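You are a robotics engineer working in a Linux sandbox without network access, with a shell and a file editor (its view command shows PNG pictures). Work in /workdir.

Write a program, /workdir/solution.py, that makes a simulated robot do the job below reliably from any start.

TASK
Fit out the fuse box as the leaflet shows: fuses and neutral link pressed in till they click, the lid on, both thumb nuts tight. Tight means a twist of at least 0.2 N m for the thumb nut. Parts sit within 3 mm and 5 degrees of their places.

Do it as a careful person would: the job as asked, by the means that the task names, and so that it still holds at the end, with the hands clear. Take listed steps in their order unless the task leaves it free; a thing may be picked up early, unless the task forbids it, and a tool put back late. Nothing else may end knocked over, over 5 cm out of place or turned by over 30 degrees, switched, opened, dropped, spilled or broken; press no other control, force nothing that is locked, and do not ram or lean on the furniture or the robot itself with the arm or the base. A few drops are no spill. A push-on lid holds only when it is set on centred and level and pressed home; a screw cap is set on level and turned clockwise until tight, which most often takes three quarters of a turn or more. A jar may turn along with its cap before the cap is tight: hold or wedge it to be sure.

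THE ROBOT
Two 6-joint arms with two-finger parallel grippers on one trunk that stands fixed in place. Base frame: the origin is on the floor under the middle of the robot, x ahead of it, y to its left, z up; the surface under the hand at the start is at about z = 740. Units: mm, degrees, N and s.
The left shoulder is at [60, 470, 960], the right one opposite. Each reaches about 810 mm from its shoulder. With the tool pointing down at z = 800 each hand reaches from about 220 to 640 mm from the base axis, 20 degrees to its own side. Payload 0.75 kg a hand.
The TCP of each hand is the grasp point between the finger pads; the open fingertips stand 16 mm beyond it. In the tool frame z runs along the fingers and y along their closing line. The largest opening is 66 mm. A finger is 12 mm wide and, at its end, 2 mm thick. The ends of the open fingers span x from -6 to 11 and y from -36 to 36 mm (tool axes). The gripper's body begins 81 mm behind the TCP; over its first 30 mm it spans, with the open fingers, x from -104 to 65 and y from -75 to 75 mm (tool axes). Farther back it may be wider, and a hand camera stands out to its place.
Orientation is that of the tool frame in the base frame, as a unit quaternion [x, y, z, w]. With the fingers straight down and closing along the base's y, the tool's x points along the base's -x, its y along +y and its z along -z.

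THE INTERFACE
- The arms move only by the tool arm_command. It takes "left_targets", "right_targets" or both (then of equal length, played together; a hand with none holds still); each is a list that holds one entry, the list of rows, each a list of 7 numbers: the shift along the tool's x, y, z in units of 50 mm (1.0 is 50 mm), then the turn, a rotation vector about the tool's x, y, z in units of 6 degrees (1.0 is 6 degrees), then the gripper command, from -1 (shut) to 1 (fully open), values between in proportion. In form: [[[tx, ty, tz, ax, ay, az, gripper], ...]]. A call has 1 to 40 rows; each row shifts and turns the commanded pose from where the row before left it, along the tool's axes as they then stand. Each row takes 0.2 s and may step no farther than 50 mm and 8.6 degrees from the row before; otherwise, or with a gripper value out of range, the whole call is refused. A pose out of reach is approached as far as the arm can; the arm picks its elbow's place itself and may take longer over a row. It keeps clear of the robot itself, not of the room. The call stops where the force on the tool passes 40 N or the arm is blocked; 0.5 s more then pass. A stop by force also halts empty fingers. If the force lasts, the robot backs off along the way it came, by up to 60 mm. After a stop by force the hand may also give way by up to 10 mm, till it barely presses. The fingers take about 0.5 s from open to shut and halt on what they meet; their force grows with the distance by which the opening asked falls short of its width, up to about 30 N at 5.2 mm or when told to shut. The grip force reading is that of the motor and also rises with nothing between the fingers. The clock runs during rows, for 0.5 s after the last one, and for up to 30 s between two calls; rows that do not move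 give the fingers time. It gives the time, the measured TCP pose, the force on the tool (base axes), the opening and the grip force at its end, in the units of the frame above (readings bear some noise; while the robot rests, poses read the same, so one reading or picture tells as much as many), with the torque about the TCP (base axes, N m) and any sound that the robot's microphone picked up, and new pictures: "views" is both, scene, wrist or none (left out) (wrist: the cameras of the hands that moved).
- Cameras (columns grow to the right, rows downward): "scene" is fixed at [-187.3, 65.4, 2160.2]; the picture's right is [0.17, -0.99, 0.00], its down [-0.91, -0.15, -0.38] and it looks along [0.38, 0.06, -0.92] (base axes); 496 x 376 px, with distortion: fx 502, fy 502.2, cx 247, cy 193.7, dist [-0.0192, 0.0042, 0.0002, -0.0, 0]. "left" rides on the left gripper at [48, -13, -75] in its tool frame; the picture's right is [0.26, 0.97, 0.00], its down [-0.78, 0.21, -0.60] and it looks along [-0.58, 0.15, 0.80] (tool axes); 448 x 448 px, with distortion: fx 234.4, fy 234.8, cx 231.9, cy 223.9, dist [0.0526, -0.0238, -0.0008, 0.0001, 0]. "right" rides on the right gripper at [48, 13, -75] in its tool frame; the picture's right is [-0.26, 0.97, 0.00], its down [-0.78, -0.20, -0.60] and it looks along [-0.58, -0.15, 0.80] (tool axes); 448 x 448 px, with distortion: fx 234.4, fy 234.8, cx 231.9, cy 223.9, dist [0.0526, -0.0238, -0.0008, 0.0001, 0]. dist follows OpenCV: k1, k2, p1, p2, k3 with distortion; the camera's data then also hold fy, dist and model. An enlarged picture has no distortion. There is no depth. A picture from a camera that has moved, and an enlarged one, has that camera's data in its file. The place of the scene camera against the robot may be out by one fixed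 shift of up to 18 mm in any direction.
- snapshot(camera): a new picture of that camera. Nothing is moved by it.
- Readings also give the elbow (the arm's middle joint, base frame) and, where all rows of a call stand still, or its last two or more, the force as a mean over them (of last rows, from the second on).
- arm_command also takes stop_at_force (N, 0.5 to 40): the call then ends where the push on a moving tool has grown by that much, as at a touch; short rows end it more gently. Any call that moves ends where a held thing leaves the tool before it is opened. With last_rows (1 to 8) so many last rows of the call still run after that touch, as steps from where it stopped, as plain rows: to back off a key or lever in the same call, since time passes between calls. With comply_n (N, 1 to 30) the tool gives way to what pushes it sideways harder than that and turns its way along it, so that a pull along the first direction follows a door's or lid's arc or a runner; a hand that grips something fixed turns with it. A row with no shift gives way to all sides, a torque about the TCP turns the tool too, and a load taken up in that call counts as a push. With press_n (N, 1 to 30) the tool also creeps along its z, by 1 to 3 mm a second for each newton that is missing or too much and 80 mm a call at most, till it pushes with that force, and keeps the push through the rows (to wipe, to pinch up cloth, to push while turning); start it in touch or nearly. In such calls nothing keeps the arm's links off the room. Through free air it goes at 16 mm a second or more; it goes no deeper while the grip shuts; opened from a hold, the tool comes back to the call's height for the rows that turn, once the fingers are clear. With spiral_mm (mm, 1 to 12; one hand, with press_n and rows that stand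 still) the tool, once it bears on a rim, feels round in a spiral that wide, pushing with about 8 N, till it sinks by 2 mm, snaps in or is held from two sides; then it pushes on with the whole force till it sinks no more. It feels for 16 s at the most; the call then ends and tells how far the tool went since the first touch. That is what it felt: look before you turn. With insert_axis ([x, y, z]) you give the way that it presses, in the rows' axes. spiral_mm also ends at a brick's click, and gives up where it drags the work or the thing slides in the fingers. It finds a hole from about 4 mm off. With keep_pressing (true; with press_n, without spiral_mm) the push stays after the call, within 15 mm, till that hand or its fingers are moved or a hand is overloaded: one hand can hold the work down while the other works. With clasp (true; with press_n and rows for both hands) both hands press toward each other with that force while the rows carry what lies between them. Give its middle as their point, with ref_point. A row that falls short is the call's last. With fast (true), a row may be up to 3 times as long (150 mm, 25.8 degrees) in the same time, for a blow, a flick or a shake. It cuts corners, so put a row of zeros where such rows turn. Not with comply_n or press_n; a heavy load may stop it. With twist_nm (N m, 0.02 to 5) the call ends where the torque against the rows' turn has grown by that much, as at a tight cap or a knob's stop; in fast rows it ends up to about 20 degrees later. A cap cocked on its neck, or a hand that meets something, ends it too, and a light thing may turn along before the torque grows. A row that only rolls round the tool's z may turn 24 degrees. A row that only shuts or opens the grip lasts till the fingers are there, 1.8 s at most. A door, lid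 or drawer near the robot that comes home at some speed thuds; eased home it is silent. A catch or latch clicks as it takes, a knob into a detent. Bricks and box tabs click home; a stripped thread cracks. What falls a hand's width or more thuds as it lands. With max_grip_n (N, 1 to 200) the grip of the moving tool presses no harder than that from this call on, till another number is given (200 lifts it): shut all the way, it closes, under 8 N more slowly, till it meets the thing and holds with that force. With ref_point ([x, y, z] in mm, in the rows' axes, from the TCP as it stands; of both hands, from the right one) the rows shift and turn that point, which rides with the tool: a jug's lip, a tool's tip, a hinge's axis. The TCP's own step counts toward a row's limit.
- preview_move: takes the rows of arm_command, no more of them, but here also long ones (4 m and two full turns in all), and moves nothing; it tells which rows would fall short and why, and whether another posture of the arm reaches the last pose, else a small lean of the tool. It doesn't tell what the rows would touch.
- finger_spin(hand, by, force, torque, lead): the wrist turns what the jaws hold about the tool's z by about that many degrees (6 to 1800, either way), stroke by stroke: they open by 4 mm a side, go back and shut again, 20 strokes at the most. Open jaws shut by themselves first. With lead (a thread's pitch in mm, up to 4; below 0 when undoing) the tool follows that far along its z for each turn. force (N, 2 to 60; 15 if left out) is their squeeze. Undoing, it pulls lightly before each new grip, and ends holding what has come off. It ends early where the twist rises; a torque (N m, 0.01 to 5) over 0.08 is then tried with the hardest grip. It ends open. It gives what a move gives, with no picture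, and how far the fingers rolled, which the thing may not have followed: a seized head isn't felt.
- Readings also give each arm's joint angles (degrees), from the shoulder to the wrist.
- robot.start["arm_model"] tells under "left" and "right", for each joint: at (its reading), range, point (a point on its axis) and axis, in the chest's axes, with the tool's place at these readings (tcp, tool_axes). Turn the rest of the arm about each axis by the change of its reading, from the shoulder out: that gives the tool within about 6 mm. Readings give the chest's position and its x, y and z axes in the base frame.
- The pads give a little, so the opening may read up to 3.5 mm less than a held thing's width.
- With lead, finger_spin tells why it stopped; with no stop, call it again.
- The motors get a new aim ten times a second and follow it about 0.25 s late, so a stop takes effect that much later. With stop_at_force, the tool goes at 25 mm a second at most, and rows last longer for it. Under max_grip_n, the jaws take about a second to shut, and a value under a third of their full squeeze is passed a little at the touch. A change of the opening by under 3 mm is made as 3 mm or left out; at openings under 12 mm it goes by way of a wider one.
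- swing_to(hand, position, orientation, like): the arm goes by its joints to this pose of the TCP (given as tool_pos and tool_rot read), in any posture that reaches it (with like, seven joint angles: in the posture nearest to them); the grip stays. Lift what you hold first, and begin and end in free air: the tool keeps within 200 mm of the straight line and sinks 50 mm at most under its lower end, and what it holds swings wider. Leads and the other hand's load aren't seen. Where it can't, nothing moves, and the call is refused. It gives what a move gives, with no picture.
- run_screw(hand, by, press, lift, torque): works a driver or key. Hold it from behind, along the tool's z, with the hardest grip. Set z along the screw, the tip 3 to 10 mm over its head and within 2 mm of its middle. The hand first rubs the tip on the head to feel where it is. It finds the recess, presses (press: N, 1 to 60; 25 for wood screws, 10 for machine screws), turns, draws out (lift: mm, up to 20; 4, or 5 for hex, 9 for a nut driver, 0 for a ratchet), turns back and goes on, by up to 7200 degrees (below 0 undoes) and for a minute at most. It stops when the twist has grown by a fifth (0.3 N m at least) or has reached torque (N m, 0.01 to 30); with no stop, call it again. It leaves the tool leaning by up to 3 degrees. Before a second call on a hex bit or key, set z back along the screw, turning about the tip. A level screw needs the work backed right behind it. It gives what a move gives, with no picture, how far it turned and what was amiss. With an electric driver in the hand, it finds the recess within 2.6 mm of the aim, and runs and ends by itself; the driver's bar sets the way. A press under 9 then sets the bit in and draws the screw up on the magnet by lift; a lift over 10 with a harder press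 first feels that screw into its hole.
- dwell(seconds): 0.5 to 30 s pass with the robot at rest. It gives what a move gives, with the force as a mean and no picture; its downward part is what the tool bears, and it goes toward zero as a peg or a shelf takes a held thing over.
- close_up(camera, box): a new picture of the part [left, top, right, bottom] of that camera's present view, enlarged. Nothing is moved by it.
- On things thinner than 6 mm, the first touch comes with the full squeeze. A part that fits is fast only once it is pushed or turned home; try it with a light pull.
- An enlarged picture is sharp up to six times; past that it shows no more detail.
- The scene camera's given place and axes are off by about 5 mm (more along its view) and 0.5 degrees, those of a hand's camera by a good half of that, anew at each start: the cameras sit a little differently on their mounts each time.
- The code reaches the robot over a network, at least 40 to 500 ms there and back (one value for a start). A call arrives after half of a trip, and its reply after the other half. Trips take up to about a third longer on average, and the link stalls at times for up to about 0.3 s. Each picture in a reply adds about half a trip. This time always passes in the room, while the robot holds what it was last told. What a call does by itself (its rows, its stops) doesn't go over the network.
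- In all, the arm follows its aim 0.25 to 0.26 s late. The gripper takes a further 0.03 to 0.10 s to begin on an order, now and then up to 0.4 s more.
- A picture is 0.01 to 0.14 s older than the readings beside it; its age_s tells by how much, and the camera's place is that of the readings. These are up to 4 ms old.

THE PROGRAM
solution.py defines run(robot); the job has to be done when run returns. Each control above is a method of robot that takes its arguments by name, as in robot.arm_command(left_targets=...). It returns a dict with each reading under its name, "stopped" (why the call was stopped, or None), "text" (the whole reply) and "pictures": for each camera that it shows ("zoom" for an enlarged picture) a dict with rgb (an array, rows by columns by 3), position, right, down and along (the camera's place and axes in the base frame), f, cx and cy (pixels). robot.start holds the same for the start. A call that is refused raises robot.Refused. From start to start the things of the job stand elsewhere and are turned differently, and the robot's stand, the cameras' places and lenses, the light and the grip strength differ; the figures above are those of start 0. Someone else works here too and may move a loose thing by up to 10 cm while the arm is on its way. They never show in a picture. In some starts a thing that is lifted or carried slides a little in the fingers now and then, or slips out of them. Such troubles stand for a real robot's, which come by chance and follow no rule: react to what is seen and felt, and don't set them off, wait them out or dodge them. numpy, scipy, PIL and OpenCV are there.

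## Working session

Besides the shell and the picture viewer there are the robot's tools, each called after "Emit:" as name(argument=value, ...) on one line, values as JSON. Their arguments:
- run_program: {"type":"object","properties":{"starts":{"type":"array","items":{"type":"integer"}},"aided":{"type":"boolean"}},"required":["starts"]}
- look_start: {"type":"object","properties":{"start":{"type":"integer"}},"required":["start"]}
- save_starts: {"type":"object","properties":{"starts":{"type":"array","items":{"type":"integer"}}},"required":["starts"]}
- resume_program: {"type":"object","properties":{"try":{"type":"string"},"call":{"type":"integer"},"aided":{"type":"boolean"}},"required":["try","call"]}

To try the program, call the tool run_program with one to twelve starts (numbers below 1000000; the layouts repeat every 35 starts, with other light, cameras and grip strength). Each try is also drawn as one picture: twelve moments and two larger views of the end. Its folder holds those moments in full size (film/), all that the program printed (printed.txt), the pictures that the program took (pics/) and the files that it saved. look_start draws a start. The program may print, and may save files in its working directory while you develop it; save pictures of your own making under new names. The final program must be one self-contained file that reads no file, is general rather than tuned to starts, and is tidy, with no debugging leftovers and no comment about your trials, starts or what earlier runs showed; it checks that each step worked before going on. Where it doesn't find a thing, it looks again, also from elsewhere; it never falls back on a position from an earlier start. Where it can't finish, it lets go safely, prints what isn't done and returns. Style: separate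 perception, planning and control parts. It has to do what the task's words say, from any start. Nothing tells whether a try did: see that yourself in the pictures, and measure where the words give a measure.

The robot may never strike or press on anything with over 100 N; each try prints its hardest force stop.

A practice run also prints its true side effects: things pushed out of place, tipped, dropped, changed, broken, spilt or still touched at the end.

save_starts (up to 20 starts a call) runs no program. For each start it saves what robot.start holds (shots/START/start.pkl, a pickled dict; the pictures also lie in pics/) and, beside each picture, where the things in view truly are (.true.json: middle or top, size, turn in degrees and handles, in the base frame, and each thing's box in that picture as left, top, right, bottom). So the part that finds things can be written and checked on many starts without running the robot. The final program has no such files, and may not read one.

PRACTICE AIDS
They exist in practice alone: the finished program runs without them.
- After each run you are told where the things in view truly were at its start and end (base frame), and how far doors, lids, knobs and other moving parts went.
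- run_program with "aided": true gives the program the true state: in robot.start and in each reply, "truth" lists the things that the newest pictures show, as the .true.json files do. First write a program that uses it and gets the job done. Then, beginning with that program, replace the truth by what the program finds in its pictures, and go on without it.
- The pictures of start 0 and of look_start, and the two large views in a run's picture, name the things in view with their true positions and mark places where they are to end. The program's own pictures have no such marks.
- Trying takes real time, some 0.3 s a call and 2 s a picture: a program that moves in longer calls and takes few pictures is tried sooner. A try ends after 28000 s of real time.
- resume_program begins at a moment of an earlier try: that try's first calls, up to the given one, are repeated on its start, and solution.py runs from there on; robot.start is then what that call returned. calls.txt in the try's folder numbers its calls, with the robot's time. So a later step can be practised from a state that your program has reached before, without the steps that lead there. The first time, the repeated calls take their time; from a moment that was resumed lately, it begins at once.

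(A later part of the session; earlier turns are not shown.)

View /workdir/tmp/a.png

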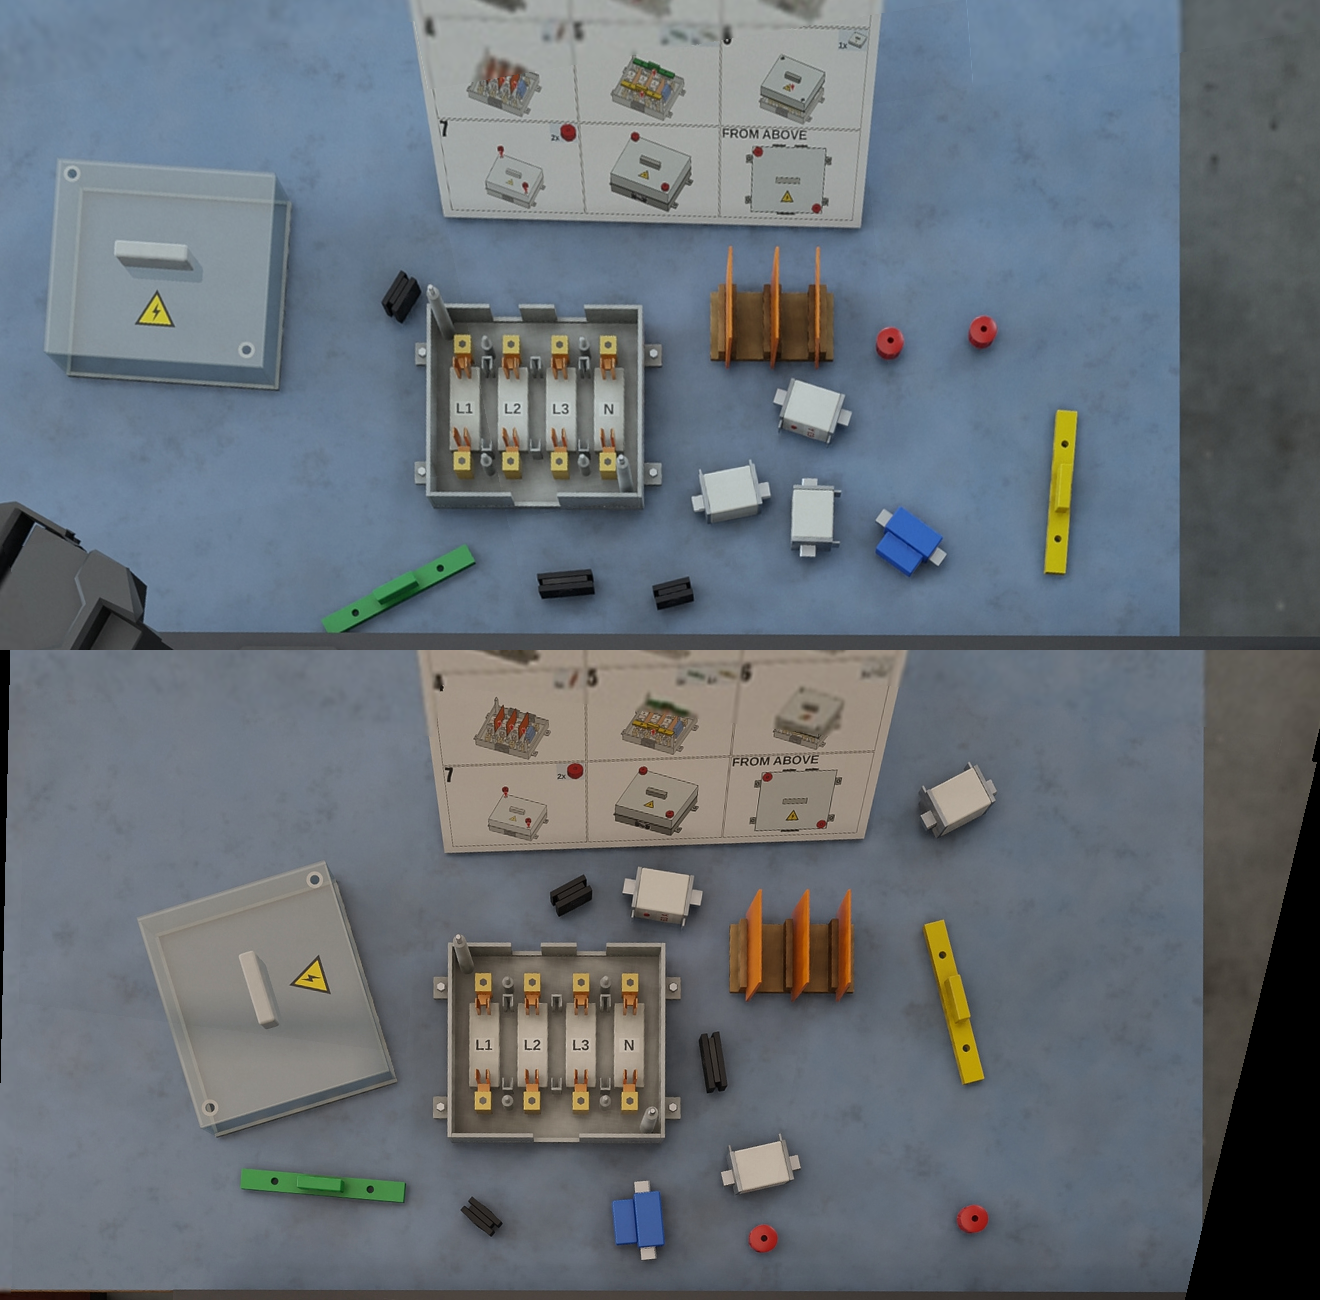

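View /workdir/tmp/b.png

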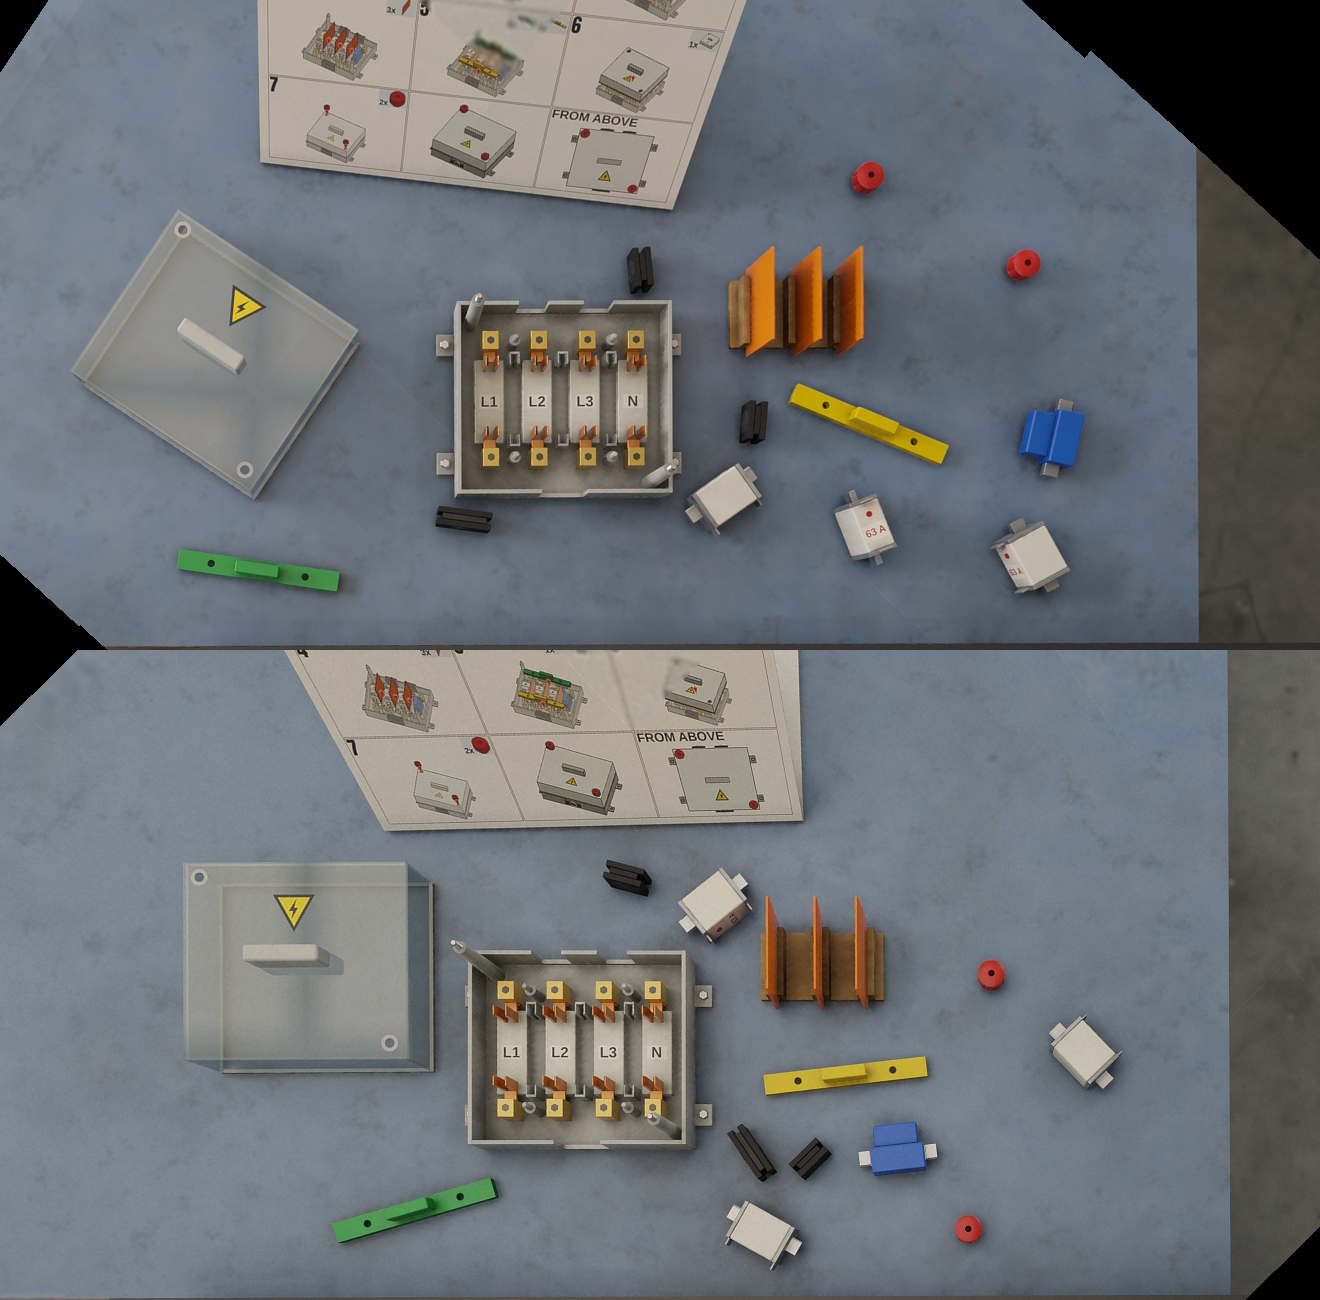

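```bash
cd /workdir; ls; wc -l src/* dev/*; cat src/10_geometry.py src/20_shapes.py
```

```text
dev
pics
runs
shots
solution.py
src
start0
tmp
  148 src/10_geometry.py
  122 src/20_shapes.py
  245 src/30_vision.py
   31 src/35_plan_view.py
   79 src/40_kinematics.py
   76 src/60_drive.py
   35 dev/a1.py
   18 dev/a2.py
   24 dev/armfit0.py
   42 dev/armfit1.py
   18 dev/armfit2.py
   26 dev/base0.py
   68 dev/core.py
   21 dev/e1.py
   47 dev/e2.py
   57 dev/e3.py
   42 dev/e4.py
   50 dev/fitbox.py
   13 dev/fitbox2.py
   11 dev/fitbox3.py
   24 dev/fitfinger.py
   34 dev/fitfinger2.py
   45 dev/fitlid.py
   59 dev/fitparts.py
   25 dev/fitparts2.py
   28 dev/kin0.py
   23 dev/lag1.py
   14 dev/logs.py
   42 dev/m1.py
   25 dev/m2.py
   27 dev/rec.py
   10 dev/t1.py
   18 dev/t2.py
   26 dev/t3.py
    8 dev/t4.py
 1581 total
import itertools

import cv2
import numpy as np
from scipy.spatial import ConvexHull
from scipy.spatial.transform import Rotation


# =====================================================================================
# Geometry. Lengths in mm, angles in degrees; a pose is a 4 x 4 matrix.
# =====================================================================================

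RAD = np.pi / 180
EX, EY, EZ = np.eye(3)
TABLE_Z = 740.0


def unit(v):
    v = np.asarray(v, float)
    return v / np.maximum(np.linalg.norm(v, axis=-1, keepdims=True), 1e-12)


def rot(vector):
    """Rotation matrix of a rotation vector."""
    return cv2.Rodrigues(np.asarray(vector, float) * RAD)[0]


def rotvec(matrix):
    return Rotation.from_matrix(matrix).as_rotvec(degrees=True)


def pose(place=(0, 0, 0), axes=None):
    T = np.eye(4)
    T[:3, 3] = place
    if axes is not None:
        T[:3, :3] = axes
    return T


def turn(x=0.0, y=0.0, z=0.0):
    return pose(axes=rot((x, y, z)))


def shift(x=0.0, y=0.0, z=0.0):
    return pose((x, y, z))


def inv(T):
    return pose(-T[:3, :3].T @ T[:3, 3], T[:3, :3].T)


def apply(T, points):
    return np.asarray(points, float) @ T[:3, :3].T + T[:3, 3]


def nudge(T, d):
    """T shifted by d[:3] and turned by d[3:] about its own origin, both in the outer axes."""
    return pose(T[:3, 3] + d[:3], rot(d[3:]) @ T[:3, :3])


def between(A, B):
    """The nudge that takes pose A to pose B."""
    return np.r_[B[:3, 3] - A[:3, 3], rotvec(B[:3, :3] @ A[:3, :3].T)]


def skew(v):
    return np.array([[0, -v[2], v[1]], [v[2], 0, -v[0]], [-v[1], v[0], 0]])


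def reframe(R):
    """Maps a nudge into other axes."""
    return np.kron(np.eye(2), R)


def lever(arm):
    """Maps a nudge of a body to the nudge of a point that rides on it at the end of arm."""
    M = np.eye(6)
    M[:3, 3:] = -skew(arm) * RAD
    return M


def spread(*sigmas):
    """Covariance of a nudge from six standard deviations, or from one for shifts and one for turns."""
    return np.diag(np.square(np.repeat(sigmas, 6 // len(sigmas))).astype(float))


def angle(u, v):
    return np.degrees(np.arccos(np.clip(unit(u) @ unit(v), -1, 1)))


def heading(T):
    return np.degrees(np.arctan2(T[1, 0], T[0, 0]))


class Solid:
    """A convex body of one colour. Its edges are rows of (start, end, normal, other normal)."""

    def __init__(self, points, colour, weight=1.0):
        points = np.asarray(points, float)
        hull = ConvexHull(points)
        self.colour, self.weight = np.array(colour, float), weight
        self.points = points[hull.vertices]
        planes = hull.equations
        same = np.abs(planes[:, None] - planes[None]).max(axis=2) < 1e-4
        self.planes = planes[np.unique(same.argmax(axis=1))]
        self.edges = np.array([
            [*points[np.intersect1d(hull.simplices[a], hull.simplices[b])], planes[a, :3], planes[b, :3]]
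            for a, near in enumerate(hull.neighbors) for b in near if a < b and not same[a, b]])


def block(x, y, z, colour, weight=1.0):
    """A cuboid; each extent is a pair of bounds or a half width."""
    bounds = [(-v, v) if np.isscalar(v) else v for v in (x, y, z)]
    return Solid(list(itertools.product(*bounds)), colour, weight)


def prism(outline, z, colour, weight=1.0):
    return Solid([(x, y, h) for x, y in outline for h in z], colour, weight)


def ring(x, y, radius, sides=20, phase=0.0):
    a = np.arange(sides) * 2 * np.pi / sides + phase * RAD
    return np.c_[x + radius * np.cos(a), y + radius * np.sin(a)]


def lathe(x, y, profile, colour, weight=1.0, sides=20):
    """An upright round body from (height, radius) pairs."""
    return Solid([(*p, z) for z, radius in profile for p in ring(x, y, radius, sides)], colour, weight)


class Shape:
    """A rigid set of solids, with points sampled along their edges."""

    def __init__(self, solids, pitch=2.0):
        self.solids = solids
        self.points = np.vstack([s.points for s in solids])
        self.low, self.high = self.points.min(axis=0), self.points.max(axis=0)
        self.centre = (self.low + self.high) / 2
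        self.radius = np.linalg.norm(self.high - self.low) / 2
        rows = []
        for solid in solids:
            for start, end, first, second in solid.edges if solid.weight else ():
                count = max(1, int(np.linalg.norm(end - start) / pitch))
                rows += [np.r_[start + (end - start) * (k + 0.5) / count, unit(end - start), first, second,
                               solid.weight] for k in range(count)]
        rows = np.reshape(rows, (-1, 13))
        self.sample, self.tangent, self.first, self.second = np.split(rows[:, :12], 4, axis=1)
        self.weight = rows[:, 12]


# =====================================================================================
# What the things look like. In the box's frame x points to the wall with the two narrow
# notches, y toward L1 and z up from the table. A part's origin is under its middle.
# =====================================================================================

GREY, FLOOR, CERAMIC = (140, 141, 136), (125, 122, 114), (200, 197, 186)
BRASS, COPPER, STEEL = (215, 185, 80), (185, 110, 55), (190, 190, 190)
WHITE, METAL, BLUE, BLACK = (205, 203, 195), (155, 155, 155), (40, 85, 175), (38, 38, 40)
RED, YELLOW, GREEN, ORANGE = (165, 30, 32), (195, 175, 35), (45, 150, 60), (190, 105, 20)
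WOOD, SMOKE, FINGER = (110, 75, 35), (150, 162, 168), (45, 45, 47)

SIGNS = (-1, 1)
WAYS = (72.0, 24.0, -24.0, -72.0)
GUIDES = (48.0, 0.0, -48.0)
POSTS = ((80.0, 90.0), (-80.0, -90.0))
WALL_TOP, LID_HEIGHT, STUD_TOP = 35.5, 52.5, 97.3
RACK_SLOTS = (45.0, 0.0, -45.0)


def span(sign, low, high):
    return sorted((sign * low, sign * high))


def bar(x, section, colour, weight=1.0):
    """A body along x from its cross-section, given as (y, z) pairs."""
    return Solid([(end, y, z) for end in x for y, z in section], colour, weight)


def box_shape():
    solids = [block(91.1, 102.1, (0, 6), FLOOR, 0)]
    for s in SIGNS:
        solids += [block(95, span(s, 102.1, 106), (0, WALL_TOP), GREY),
                   block(span(s, 91.1, 95), 102.1, (0, 10), GREY),
                   block((-95, -91.1), span(s, 22.6, 102.1), (10, WALL_TOP), GREY)]
        solids += [block((x - 10.7, x + 10.7), span(s, 106, 123.3), (0, 4.5), GREY, 0.4) for x in (-60, 60)]
    solids += [block((91.1, 95), y, (10, WALL_TOP), GREY) for y in ((-102.1, -48.7), (-19.3, 15.3), (44.7, 102.1))]
    for y in WAYS:
        solids.append(block(41.8, (y - 14.8, y + 14.8), (6, 15.2), CERAMIC))
        for s in SIGNS:
            solids += [block(span(s, 49.2, 66.8), (y - 7.8, y + 7.8), (6, 29.7), BRASS),
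                       prism(ring(s * 58, y, 4.3, 6, 30), (29.7, 29.9), (115, 100, 85)),
                       block(span(s, 38.9, 49.2), (y - 5.8, y + 5.8), (15.2, 18.5), COPPER)]
            jaw = ((3.4, 15.2), (6.4, 15.2), (6.4, 42.6), (5.5, 42.6), (3.4, 38.9))
            solids += [bar(span(s, 29.65, 38.9), [(y + t * a, z) for a, z in jaw], COPPER) for t in SIGNS]
    for y, s in itertools.product(GUIDES, SIGNS):
        cheek = ((1.9, 6), (4.95, 6), (4.95, 27.9), (1.9, 24.2))
        solids += [bar(span(s, 35.1, 44.55), [(y + t * a, z) for a, z in cheek], GREY, 0.5) for t in SIGNS]
        solids.append(block(span(s, 44.55, 46.8), (y - 4.95, y + 4.95), (6, 27.9), GREY, 0.5))
        if y:
            solids += [lathe(s * 58, y, ((6, 5.5), (29.9, 5.5)), (150, 151, 147), 0.4),
                       lathe(s * 58, y, ((29.9, 3.05), (40.9, 3.05), (43.1, 1.75)), (165, 166, 162), 0.4, 14)]
    for x, y in POSTS:
        solids += [lathe(x, y, ((6, 6.6), (84.7, 6.6)), (150, 151, 147)),
                   lathe(x, y, ((84.7, 2.7), (94.5, 2.7), (STUD_TOP, 2.0)), STEEL, 0.6, 14)]
    return Shape(solids, 2.5)


def blades(start):
    section = [(t * y, z) for t in SIGNS for y, z in ((3, 23.9), (3, 11), (2, 8.9))]
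    return [bar(span(s, start, 39), section, WHITE) for s in SIGNS]


def fuse_shape():
    solids = [block(23.4, 14.1, (0.2, 39.8), WHITE), *blades(27.9)]
    for s in SIGNS:
        solids += [block(span(s, 23.4, 27.9), 14.5, (0, 39.8), METAL),
                   block(span(s, 24.7, 26.5), 7, (39.8, 47.8), METAL, 0.6)]
    return Shape(solids, 1.2)


def link_shape():
    return Shape([block(27.2, 10.8, (0.3, 25.7), BLUE), block(21.8, 6.8, (25.7, 47.7), BLUE), *blades(27.2)], 1.2)


def grommet_shape(half):
    flange = ((8.95, 0), (8.95, 25.5), (3.55, 25.5), (2.6, 23), (2.6, 2.5), (3.55, 0))
    solids = [bar((-half, half), [(s * y, z) for y, z in flange], BLACK) for s in SIGNS]
    return Shape([*solids, block(half - 5, 2.55, (0, 25.5), BLACK)], 1.0)


def cover_shape(colour):
    holes = [lathe(x, 0, ((7, 3.5), (7.1, 3.5)), (50, 50, 35), 1.0, 14) for x in (-48, 48)]
    return Shape([block(82, 10, (0, 7), colour), block(21.7, 5.7, (7, 23.8), colour, 0.6), *holes], 1.2)


def nut_shape():
    return Shape([lathe(0, 0, ((7.7, 13.5), (20, 13.5)), RED, 1.0, 28), lathe(0, 0, ((0, 7), (7.7, 7)), RED, 0.3),
                  lathe(0, 0, ((20, 3.1), (20.1, 3.1)), (45, 15, 15), 1.0, 14)], 1.2)


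def lid_shape():
    top = LID_HEIGHT
    solids = [block(94.6, 105.6, (0, top), SMOKE, 0.5), block(6.8, 34.2, (top, 75.6), WHITE)]
    for radius, lift, colour in ((24.1, 0.1, (65, 65, 60)), (18.8, 0.2, (215, 195, 45))):
        corners = [(radius, 0), (-radius / 2, 0.81 * radius), (-radius / 2, -0.81 * radius)]
        solids.append(prism(np.array(corners) - (50.9, 0), (top, top + lift), colour, 2.0))
    for x, y in POSTS:
        solids += [lathe(x, y, ((top, 7.5), (top + 0.1, 7.5)), (200, 202, 200), 1.5),
                   lathe(x, y, ((top, 4.5), (top + 0.2, 4.5)), (120, 130, 140), 2.0, 16)]
    return Shape(solids, 1.6)


def rack_shape():
    rails = [block(33.7, span(s, 2, 8.9) + np.array(y), (6, 21.8), (100, 65, 28)) for y in RACK_SLOTS for s in SIGNS]
    return Shape([block(33.7, 61.8, (0, 6), WOOD), *rails], 2.0)


def finger_shape(gap):
    """Both fingers in the tool's frame. Only their fronts are true enough to be fitted."""
    sections = ((16, -0.45, 9.5, -0.4, 0.5), (-25, -14.8, 17.7, 3.4, 18.5), (-38, -20, 21, 4.5, 24),
                (-52, -25, 30, 6, 26), (-66, -25, 28, 7, 25))
    solids = [Solid([(x, s * (gap / 2 + y), z) for z, x0, x1, y0, y1 in part for x in (x0, x1) for y in (y0, y1)],
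                    FINGER, weight)
              for s in SIGNS for part, weight in ((sections[:2], 1), (sections[1:3], 0), (sections[2:], 0))]
    shape = Shape(solids, 1.0)
    shape.weight = np.where(shape.sample[:, 2] > -23, shape.weight, 1e-6)
    return shape


BOX, RACK = box_shape(), rack_shape()
```

```bash
cd /workdir; cat src/30_vision.py src/35_plan_view.py src/40_kinematics.py
```

```text
# =====================================================================================
# Perception, first layer: fitting the edges of a known shape to a picture.
# Poses in this layer are given in the camera's frame (x right, y down, z along).
# =====================================================================================

TABLE_COLOUR = np.array([100.0, 122.0, 148.0])
DARK_FLOOR = 14.0


class View:
    """A picture without distortion, with the pose that its camera was reported to have."""

    def __init__(self, picture):
        rgb = np.ascontiguousarray(picture["rgb"])
        self.f = float(picture["f"])
        self.middle = np.array([picture["cx"], picture["cy"]]) - 0.5
        if picture.get("dist") is not None:
            lens = np.array([[self.f, 0, self.middle[0]], [0, picture["fy"], self.middle[1]], [0, 0, 1]])
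            ideal = lens.copy()
            ideal[1, 1] = self.f
            maps = cv2.initUndistortRectifyMap(lens, np.array(picture["dist"], float), None, ideal,
                                               rgb.shape[1::-1], cv2.CV_32FC1)
            rgb = cv2.remap(rgb, *maps, cv2.INTER_CUBIC, borderMode=cv2.BORDER_REPLICATE)
        self.rgb = rgb
        self.size = np.array(rgb.shape[1::-1])
        axes = np.c_[picture["right"], picture["down"], picture["along"]]
        self.pose = pose(picture["position"], Rotation.from_matrix(axes).as_matrix())
        self._blurred = {}

    def project(self, points):
        return points[..., :2] / np.maximum(points[..., 2:], 1.0) * self.f + self.middle

    def rays(self, pixels):
        pixels = np.asarray(pixels, float)
        return np.concatenate([(pixels - self.middle) / self.f, np.ones(pixels.shape[:-1] + (1,))], axis=-1)

    def shows(self, pixels, margin=3):
        return np.all((pixels >= margin) & (pixels < self.size - margin), axis=-1)

    def blurred(self, sigma):
        if sigma not in self._blurred:
            self._blurred[sigma] = cv2.GaussianBlur(self.rgb.astype(np.float32), (0, 0), sigma)
        return self._blurred[sigma]

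    def colours(self, pixels, sigma=0.7):
        """Colours at a two-dimensional array of pixels."""
        return cv2.remap(self.blurred(sigma), pixels.astype(np.float32), None, cv2.INTER_LINEAR,
                         borderMode=cv2.BORDER_REPLICATE)


def cast(view, bodies, pixels):
    """What the rays through pixels meet first among (shape, pose) pairs: depth, normal, colour, body."""
    rays = view.rays(pixels)
    depth = np.full(len(rays), np.inf)
    normal = np.zeros((len(rays), 3))
    colour = np.tile(TABLE_COLOUR, (len(rays), 1))
    owner = np.full(len(rays), -1)
    for index, (shape, T) in enumerate(bodies):
        origin, local = inv(T)[:3, 3], rays @ T[:3, :3]
        aim = shape.centre - origin
        near = np.flatnonzero(np.linalg.norm(np.cross(unit(local), aim), axis=1) < shape.radius)
        for solid in shape.solids if len(near) else ():
            corners = apply(T, solid.points)
            if corners[:, 2].max() < 1:
                continue
            chosen = near
            if corners[:, 2].min() > 1:
                outline = view.project(corners)
                chosen = near[np.all((pixels[near] >= outline.min(axis=0))
                                     & (pixels[near] <= outline.max(axis=0)), axis=1)]
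                if not len(chosen):
                    continue
            slope = local[chosen] @ solid.planes[:, :3].T
            slope[np.abs(slope) < 1e-12] = 1e-12
            reach = -(solid.planes[:, :3] @ origin + solid.planes[:, 3]) / slope
            entries = np.where(slope < 0, reach, -np.inf)
            enter, leave = entries.max(axis=1), np.where(slope > 0, reach, np.inf).min(axis=1)
            hit = (enter < leave) & (enter > 0) & (enter < depth[chosen])
            rows = chosen[hit]
            depth[rows], colour[rows], owner[rows] = enter[hit], solid.colour, index
            normal[rows] = solid.planes[entries[hit].argmax(axis=1), :3] @ T[:3, :3].T
    return depth, normal, colour, owner


class Outline:
    """The edge points of a shape that a camera should see, with the contrast expected across each."""

    def __init__(self, view, shape, T, others=(), limit=900, known_ground=True):
        points = apply(T, shape.sample)
        first = np.sum(shape.first @ T[:3, :3].T * points, axis=1) < 0
        second = np.sum(shape.second @ T[:3, :3].T * points, axis=1) < 0
        sharp = np.sum(shape.first * shape.second, axis=1) < 0.85
        keep = ((first != second) | (first & sharp)) & (points[:, 2] > 15) & view.shows(view.project(points))
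        index = np.flatnonzero(keep)
        if len(index) > 2 * limit:
            index = index[np.linspace(0, len(index) - 1, 2 * limit).astype(int)]
        self.view, self.point, self.tangent = view, shape.sample[index], shape.tangent[index]
        points, pixels, across = self.place(T)
        depth, normal, colour, owner = (
            a.reshape(3, len(index), *a.shape[1:]) for a in
            cast(view, [(shape, T), *others], np.vstack([pixels, pixels - 1.2 * across, pixels + 1.2 * across])))
        self.contrast = np.log(colour[2] + DARK_FLOOR) - np.log(colour[1] + DARK_FLOOR)
        crease = np.linalg.norm(normal[2] - normal[1], axis=1) > 0.5
        change = np.abs(self.contrast).max(axis=1) > 0.02
        in_front = (owner[1:] > 0) & (depth[1:] < points[:, 2] - 0.5)
        seen = (depth[0] > points[:, 2] - 0.4) & (crease | change) & ~in_front.any(axis=0)
        open_ground = (owner[1:] < 0).any(axis=0)
        if not known_ground:
            self.contrast[open_ground] = 0
        self.weight = shape.weight[index] * np.where(change | open_ground, 1.0, 0.35)
        chosen = np.flatnonzero(seen)
        if len(chosen) > limit:
            chosen = chosen[np.linspace(0, len(chosen) - 1, limit).astype(int)]
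        self.index = index[chosen]
        self.point, self.tangent = self.point[chosen], self.tangent[chosen]
        self.contrast, self.weight = self.contrast[chosen], self.weight[chosen]

    def __len__(self):
        return len(self.point)

    def place(self, T):
        """The points in the camera's frame, their pixels and the picture's direction across the edge."""
        points = apply(T, self.point)
        pixels = self.view.project(points)
        along = unit(self.view.project(points + 0.1 * self.tangent @ T[:3, :3].T) - pixels)
        return points, pixels, along[:, ::-1] * (1, -1)

    def jacobian(self, T):
        """How far each point moves across its edge, in pixels, for a nudge of the shape."""
        points, _, across = self.place(T)
        slope = np.c_[across, -np.sum(across * points[:, :2], axis=1) / points[:, 2]] * self.view.f / points[:, 2:]
        return np.c_[slope, np.cross(points - T[:3, 3], slope) * RAD]

    def likeness(self, steps):
        """From 0 to 1: how well colour steps (points by candidates by 3) agree with the expected ones."""
        def split(v):
            grey = v.mean(axis=-1, keepdims=True)
            return np.concatenate([grey, 1.3 * (v - grey)], axis=-1)

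        steps, wanted = split(steps), split(self.contrast)[:, None]
        size, wanted_size = np.linalg.norm(steps, axis=-1), np.linalg.norm(wanted, axis=-1)
        agreement = np.sum(steps * wanted, axis=-1) / np.maximum(size * wanted_size, 1e-6)
        trust = np.clip((wanted_size - 0.25) / 0.45, 0, 1)
        needed = 0.1 + 0.15 * wanted_size
        return size ** 2 / (size ** 2 + needed ** 2) * (1 - trust + trust * np.clip(agreement + 0.15, 0, 1))

    def measure(self, T, reach):
        """For each point the offset to the best edge within reach pixels, and that edge's quality."""
        _, pixels, across = self.place(T)
        span = int(np.ceil(reach)) + 3
        offsets = np.arange(-span, span + 1)
        line = pixels[:, None] + offsets[None, :, None] * across[:, None]
        along = (across[:, ::-1] * (1, -1))[:, None]
        profile = sum(self.view.colours(line + k * along) for k in (-2, -1, 0, 1, 2)) / 5
        logs = np.log(profile + DARK_FLOOR)
        likeness = self.likeness(logs[:, 4:] - logs[:, :-4])
        slope = np.linalg.norm(profile[:, 2:] - profile[:, :-2], axis=2)
        before, here, after = slope[:, :-2], slope[:, 1:-1], slope[:, 2:]
        peak = (here >= before) & (here > after)
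        where = offsets[2:-2] + 0.5 * (before - after) / np.minimum(before - 2 * here + after, -1e-6)
        where = np.where(peak, where, offsets[2:-2])
        quality = likeness * peak * self.view.shows(line[:, 2:-2], 1)
        best = np.argmax(quality * np.exp(-0.5 * (where / (0.7 * reach)) ** 2), axis=1)
        rows = np.arange(len(best))
        return where[rows, best], quality[rows, best]

    def support(self, T, tolerance=1.5):
        """The share of the outline that the picture confirms."""
        if len(self) < 8:
            return 0.0
        offset, quality = self.measure(T, 2 * tolerance)
        return float(np.average(quality * np.exp(-0.5 * (offset / tolerance) ** 2), weights=self.weight))

    def vote(self, T, moves, sigma):
        """Coarse support for each of many sets of pixel moves (sets by points by 2)."""
        _, pixels, across = self.place(T)
        pixels = (pixels + moves).transpose(1, 0, 2)
        step = (1.3 * sigma * across)[:, None]
        steps = (np.log(self.view.colours(pixels + step, sigma) + DARK_FLOOR)
                 - np.log(self.view.colours(pixels - step, sigma) + DARK_FLOOR))
        return self.weight @ (self.likeness(steps) * self.view.shows(pixels, 0)) / self.weight.sum()


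class Fit:
    """A fitted pose, the information that the picture holds about it, and the share of edges confirmed."""

    def __init__(self, T, information, support, count):
        self.pose, self.information, self.support, self.count = T, information, support, count


def refine(view, shape, T, guess, covariance, others=(), reaches=(7, 5, 4, 3, 2.5, 2), known_ground=True):
    """Pulls the shape's edges onto the picture's, from pose T, held to a guess of the given covariance."""
    prior = np.linalg.inv(covariance)
    information = np.zeros((6, 6))
    for count, reach in enumerate(reaches):
        if count % 2 == 0:
            outline = Outline(view, shape, T, others, known_ground=known_ground)
            if len(outline) < 8:
                return Fit(T, information, 0.0, len(outline))
        offset, quality = outline.measure(T, reach)
        J, strayed = outline.jacobian(T), between(guess, T)
        base = quality * outline.weight * min(1.0, 150 / outline.weight.sum())
        step = np.zeros(6)
        for scale in (reach, 0.5 * reach, 0.3 * reach, 0.3 * reach):
            weight = base / (1 + ((offset - J @ step) / scale) ** 2) ** 2 / max(1.0, 0.4 * reach) ** 2
            information = J.T * weight @ J
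            step = np.linalg.solve(information + prior, J.T @ (weight * offset) - prior @ strayed)
        T = nudge(T, step)
    return Fit(T, information, outline.support(T), len(outline))


def search(view, shape, guess, covariance, others=(), known_ground=True, keep=3):
    """Finds a shape near a guess: tries many poses that the covariance allows, then refines the best few."""
    rng = np.random.default_rng(0)
    outline = Outline(view, shape, guess, others, 160, known_ground)
    if len(outline) < 8:
        return Fit(guess, np.zeros((6, 6)), 0.0, len(outline))
    root = np.linalg.cholesky(covariance)
    pixels = outline.place(guess)[1]

    def score(draws, sigma):
        nudges = draws @ root.T
        turns = Rotation.from_rotvec(nudges[:, 3:], degrees=True).as_matrix()
        points = (outline.point @ guess[:3, :3].T) @ turns.transpose(0, 2, 1) + (guess[:3, 3] + nudges[:, :3])[:, None]
        return outline.vote(guess, view.project(points) - pixels, sigma) - 0.002 * np.sum(draws ** 2, axis=1)

    moves = outline.jacobian(guess) @ root
    gains, modes = np.linalg.eigh(moves.T @ moves / len(moves))
    gains = np.sqrt(np.maximum(gains, 1e-9))
    starts = [guess]
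    if gains.max() > 1.5:
        sigma = float(np.clip(np.round(gains.max() / 5), 2, 5))
        draws = np.vstack([np.zeros(6), rng.normal(size=(2500, 6)) * np.where(gains > sigma, 1.3, 0.3) @ modes.T])
        for grain in (sigma, max(2.0, sigma - 2)):
            leaders = draws[np.argsort(-score(draws, grain))[:40]]
            jitter = rng.normal(size=(40, 25, 6)) * np.minimum(0.6, 0.8 * grain / gains) @ modes.T
            draws = np.vstack([leaders, (leaders[:, None] + jitter).reshape(-1, 6)])
        draws, starts = draws[np.argsort(-score(draws, 2.0))], []
        while len(draws) and len(starts) < keep:
            starts.append(nudge(guess, root @ draws[0]))
            draws = draws[np.linalg.norm((draws - draws[0]) @ modes * gains, axis=1) > 4]
    fits = [refine(view, shape, T, guess, covariance, others, known_ground=known_ground) for T in starts]
    return max(fits, key=lambda fit: fit.support * min(1.0, fit.count / max(f.count for f in fits) + 0.2 if fit.count else 0))


# =====================================================================================
# Perception, second layer: finding things on the table by their colours and outlines.
# =====================================================================================

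AREA_LOW, AREA_HIGH = np.array([170.0, -520.0]), np.array([820.0, 800.0])


def top_view(views):
    """Joins pictures from one viewpoint, the best last, into one that looks straight down. Its pixels
    are millimetres on the table: columns run along -y and rows along -x."""
    eye = views[0].pose[:3, 3]
    rows, columns = (AREA_HIGH - AREA_LOW).astype(int)
    top = View(dict(rgb=np.zeros((rows, columns, 3), np.uint8), f=eye[2] - TABLE_Z, position=eye, right=-EY, down=-EX,
                    along=-EZ, cx=AREA_HIGH[1] - eye[1] + 0.5, cy=AREA_HIGH[0] - eye[0] + 0.5))
    rays = top.rays(np.dstack(np.meshgrid(np.arange(columns), np.arange(rows)))) @ top.pose[:3, :3].T
    picture = np.zeros((rows, columns, 3), np.float32)
    top.covered = np.zeros((rows, columns), bool)
    for view in views:
        local = rays @ view.pose[:3, :3]
        pixels = view.project(1000 * local)
        inside = view.shows(pixels, 1) & (local[..., 2] > 0)
        warped = cv2.remap(view.rgb, pixels.astype(np.float32), None, cv2.INTER_CUBIC).astype(np.float32)
        shared = inside & top.covered
        if shared.sum() > 1000:
            warped *= picture[shared].mean(axis=0) / warped[shared].mean(axis=0)
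        picture[inside] = warped[inside]
        top.covered |= inside
    top.rgb = np.clip(picture, 0, 255).astype(np.uint8)
    return top


# =====================================================================================
# Kinematics of one arm, as its motors read it. All functions take stacks of postures.
# =====================================================================================

REAL_JOINTS = [0, 1, 3, 4, 5, 6]


def about(axis, degrees):
    """Stack of rotations about the y (1) or z (2) axis."""
    c, s = np.cos(degrees * RAD), np.sin(degrees * RAD)
    R = np.zeros(np.shape(degrees) + (3, 3))
    i, j = (axis + 1) % 3, (axis + 2) % 3
    R[..., axis, axis], R[..., i, i], R[..., j, j], R[..., j, i], R[..., i, j] = 1, c, c, s, -s
    return R


class Kinematics:
    def __init__(self, start, side):
        model = start["arm_model"][side]
        points = np.array(model["point"])
        self.range = np.array(model["range"])[REAL_JOINTS]
        self.sense = np.sign(model["axis"][0][2])
        self.shoulder = points[1] + start["chest position"]
        upper = points[3] - points[1]
        self.upper = np.linalg.norm(upper)
        self.crank = np.degrees(np.arctan2(60, 300))
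        self.fore = np.linalg.norm(points[5] - points[3])
        self.hand = np.linalg.norm(np.array(model["tcp"]) - points[5])

    def chain(self, q):
        """The elbow, the wrist, the tool's pose and the six joint axes."""
        q = np.asarray(q, float)
        base = about(2, self.sense * q[..., 0])
        fore = base @ about(1, q[..., 1] + q[..., 2])
        rolled = fore @ about(2, self.sense * q[..., 3])
        R = rolled @ about(1, q[..., 4]) @ about(2, self.sense * q[..., 5])
        elbow = self.shoulder + self.upper * (base @ about(1, q[..., 1] + self.crank))[..., 2]
        wrist = elbow + self.fore * fore[..., 2]
        T = np.zeros(q.shape[:-1] + (4, 4))
        T[..., :3, :3], T[..., :3, 3], T[..., 3, 3] = R, wrist + self.hand * R[..., 2], 1
        axes = np.stack([self.sense * base[..., 2], base[..., 1], base[..., 1],
                         self.sense * fore[..., 2], rolled[..., 1], self.sense * R[..., 2]], axis=-2)
        return elbow, wrist, T, axes

    def forward(self, q):
        return self.chain(q)[2]

    def jacobian(self, q):
        """The tool's nudge for a degree of each joint."""
        elbow, wrist, T, axes = self.chain(q)
        points = np.array([self.shoulder, self.shoulder, elbow, wrist, wrist, wrist])
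        return np.vstack([np.cross(axes, T[:3, 3] - points).T * RAD, axes.T])

    def weight(self, q):
        """Roughly the torque of the arm's own weight on each joint, in N m."""
        elbow, wrist, T, axes = self.chain(q)
        masses = ((0.3 * self.shoulder + 0.7 * elbow, 0.8, 1), ((elbow + wrist) / 2, 0.75, 2),
                  (apply(T, (-10, 0, -110)), 0.9, 5))
        points = np.array([self.shoulder, self.shoulder, elbow, wrist, wrist, wrist])
        return sum(np.cross(axes, place - points)[:, 2] * -0.00981 * mass * (np.arange(6) <= last)
                   for place, mass, last in masses)

    def inverse(self, T):
        """Joint angles with the elbow up and the wrist bent down; NaN where the pose is out of reach."""
        R = T[..., :3, :3]
        x, y, z = np.moveaxis(T[..., :3, 3] - self.hand * R[..., 2] - self.shoulder, -1, 0)
        distance = np.sqrt(x * x + y * y + z * z)
        with np.errstate(invalid="ignore"):
            bend = np.arccos((distance ** 2 - self.upper ** 2 - self.fore ** 2) / (2 * self.upper * self.fore))
        lean = (np.arctan2(np.hypot(x, y), z)
                - np.arctan2(self.fore * np.sin(bend), self.upper + self.fore * np.cos(bend))) / RAD
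        swing, slope = np.arctan2(y, x) / RAD, lean + bend / RAD
        W = np.swapaxes(about(2, swing) @ about(1, slope), -1, -2) @ R
        return np.stack([self.sense * swing, lean - self.crank, bend / RAD + self.crank,
                         self.sense * np.arctan2(W[..., 1, 2], W[..., 0, 2]) / RAD,
                         np.arccos(np.clip(W[..., 2, 2], -1, 1)) / RAD,
                         self.sense * np.arctan2(W[..., 2, 1], -W[..., 2, 0]) / RAD], axis=-1)
```

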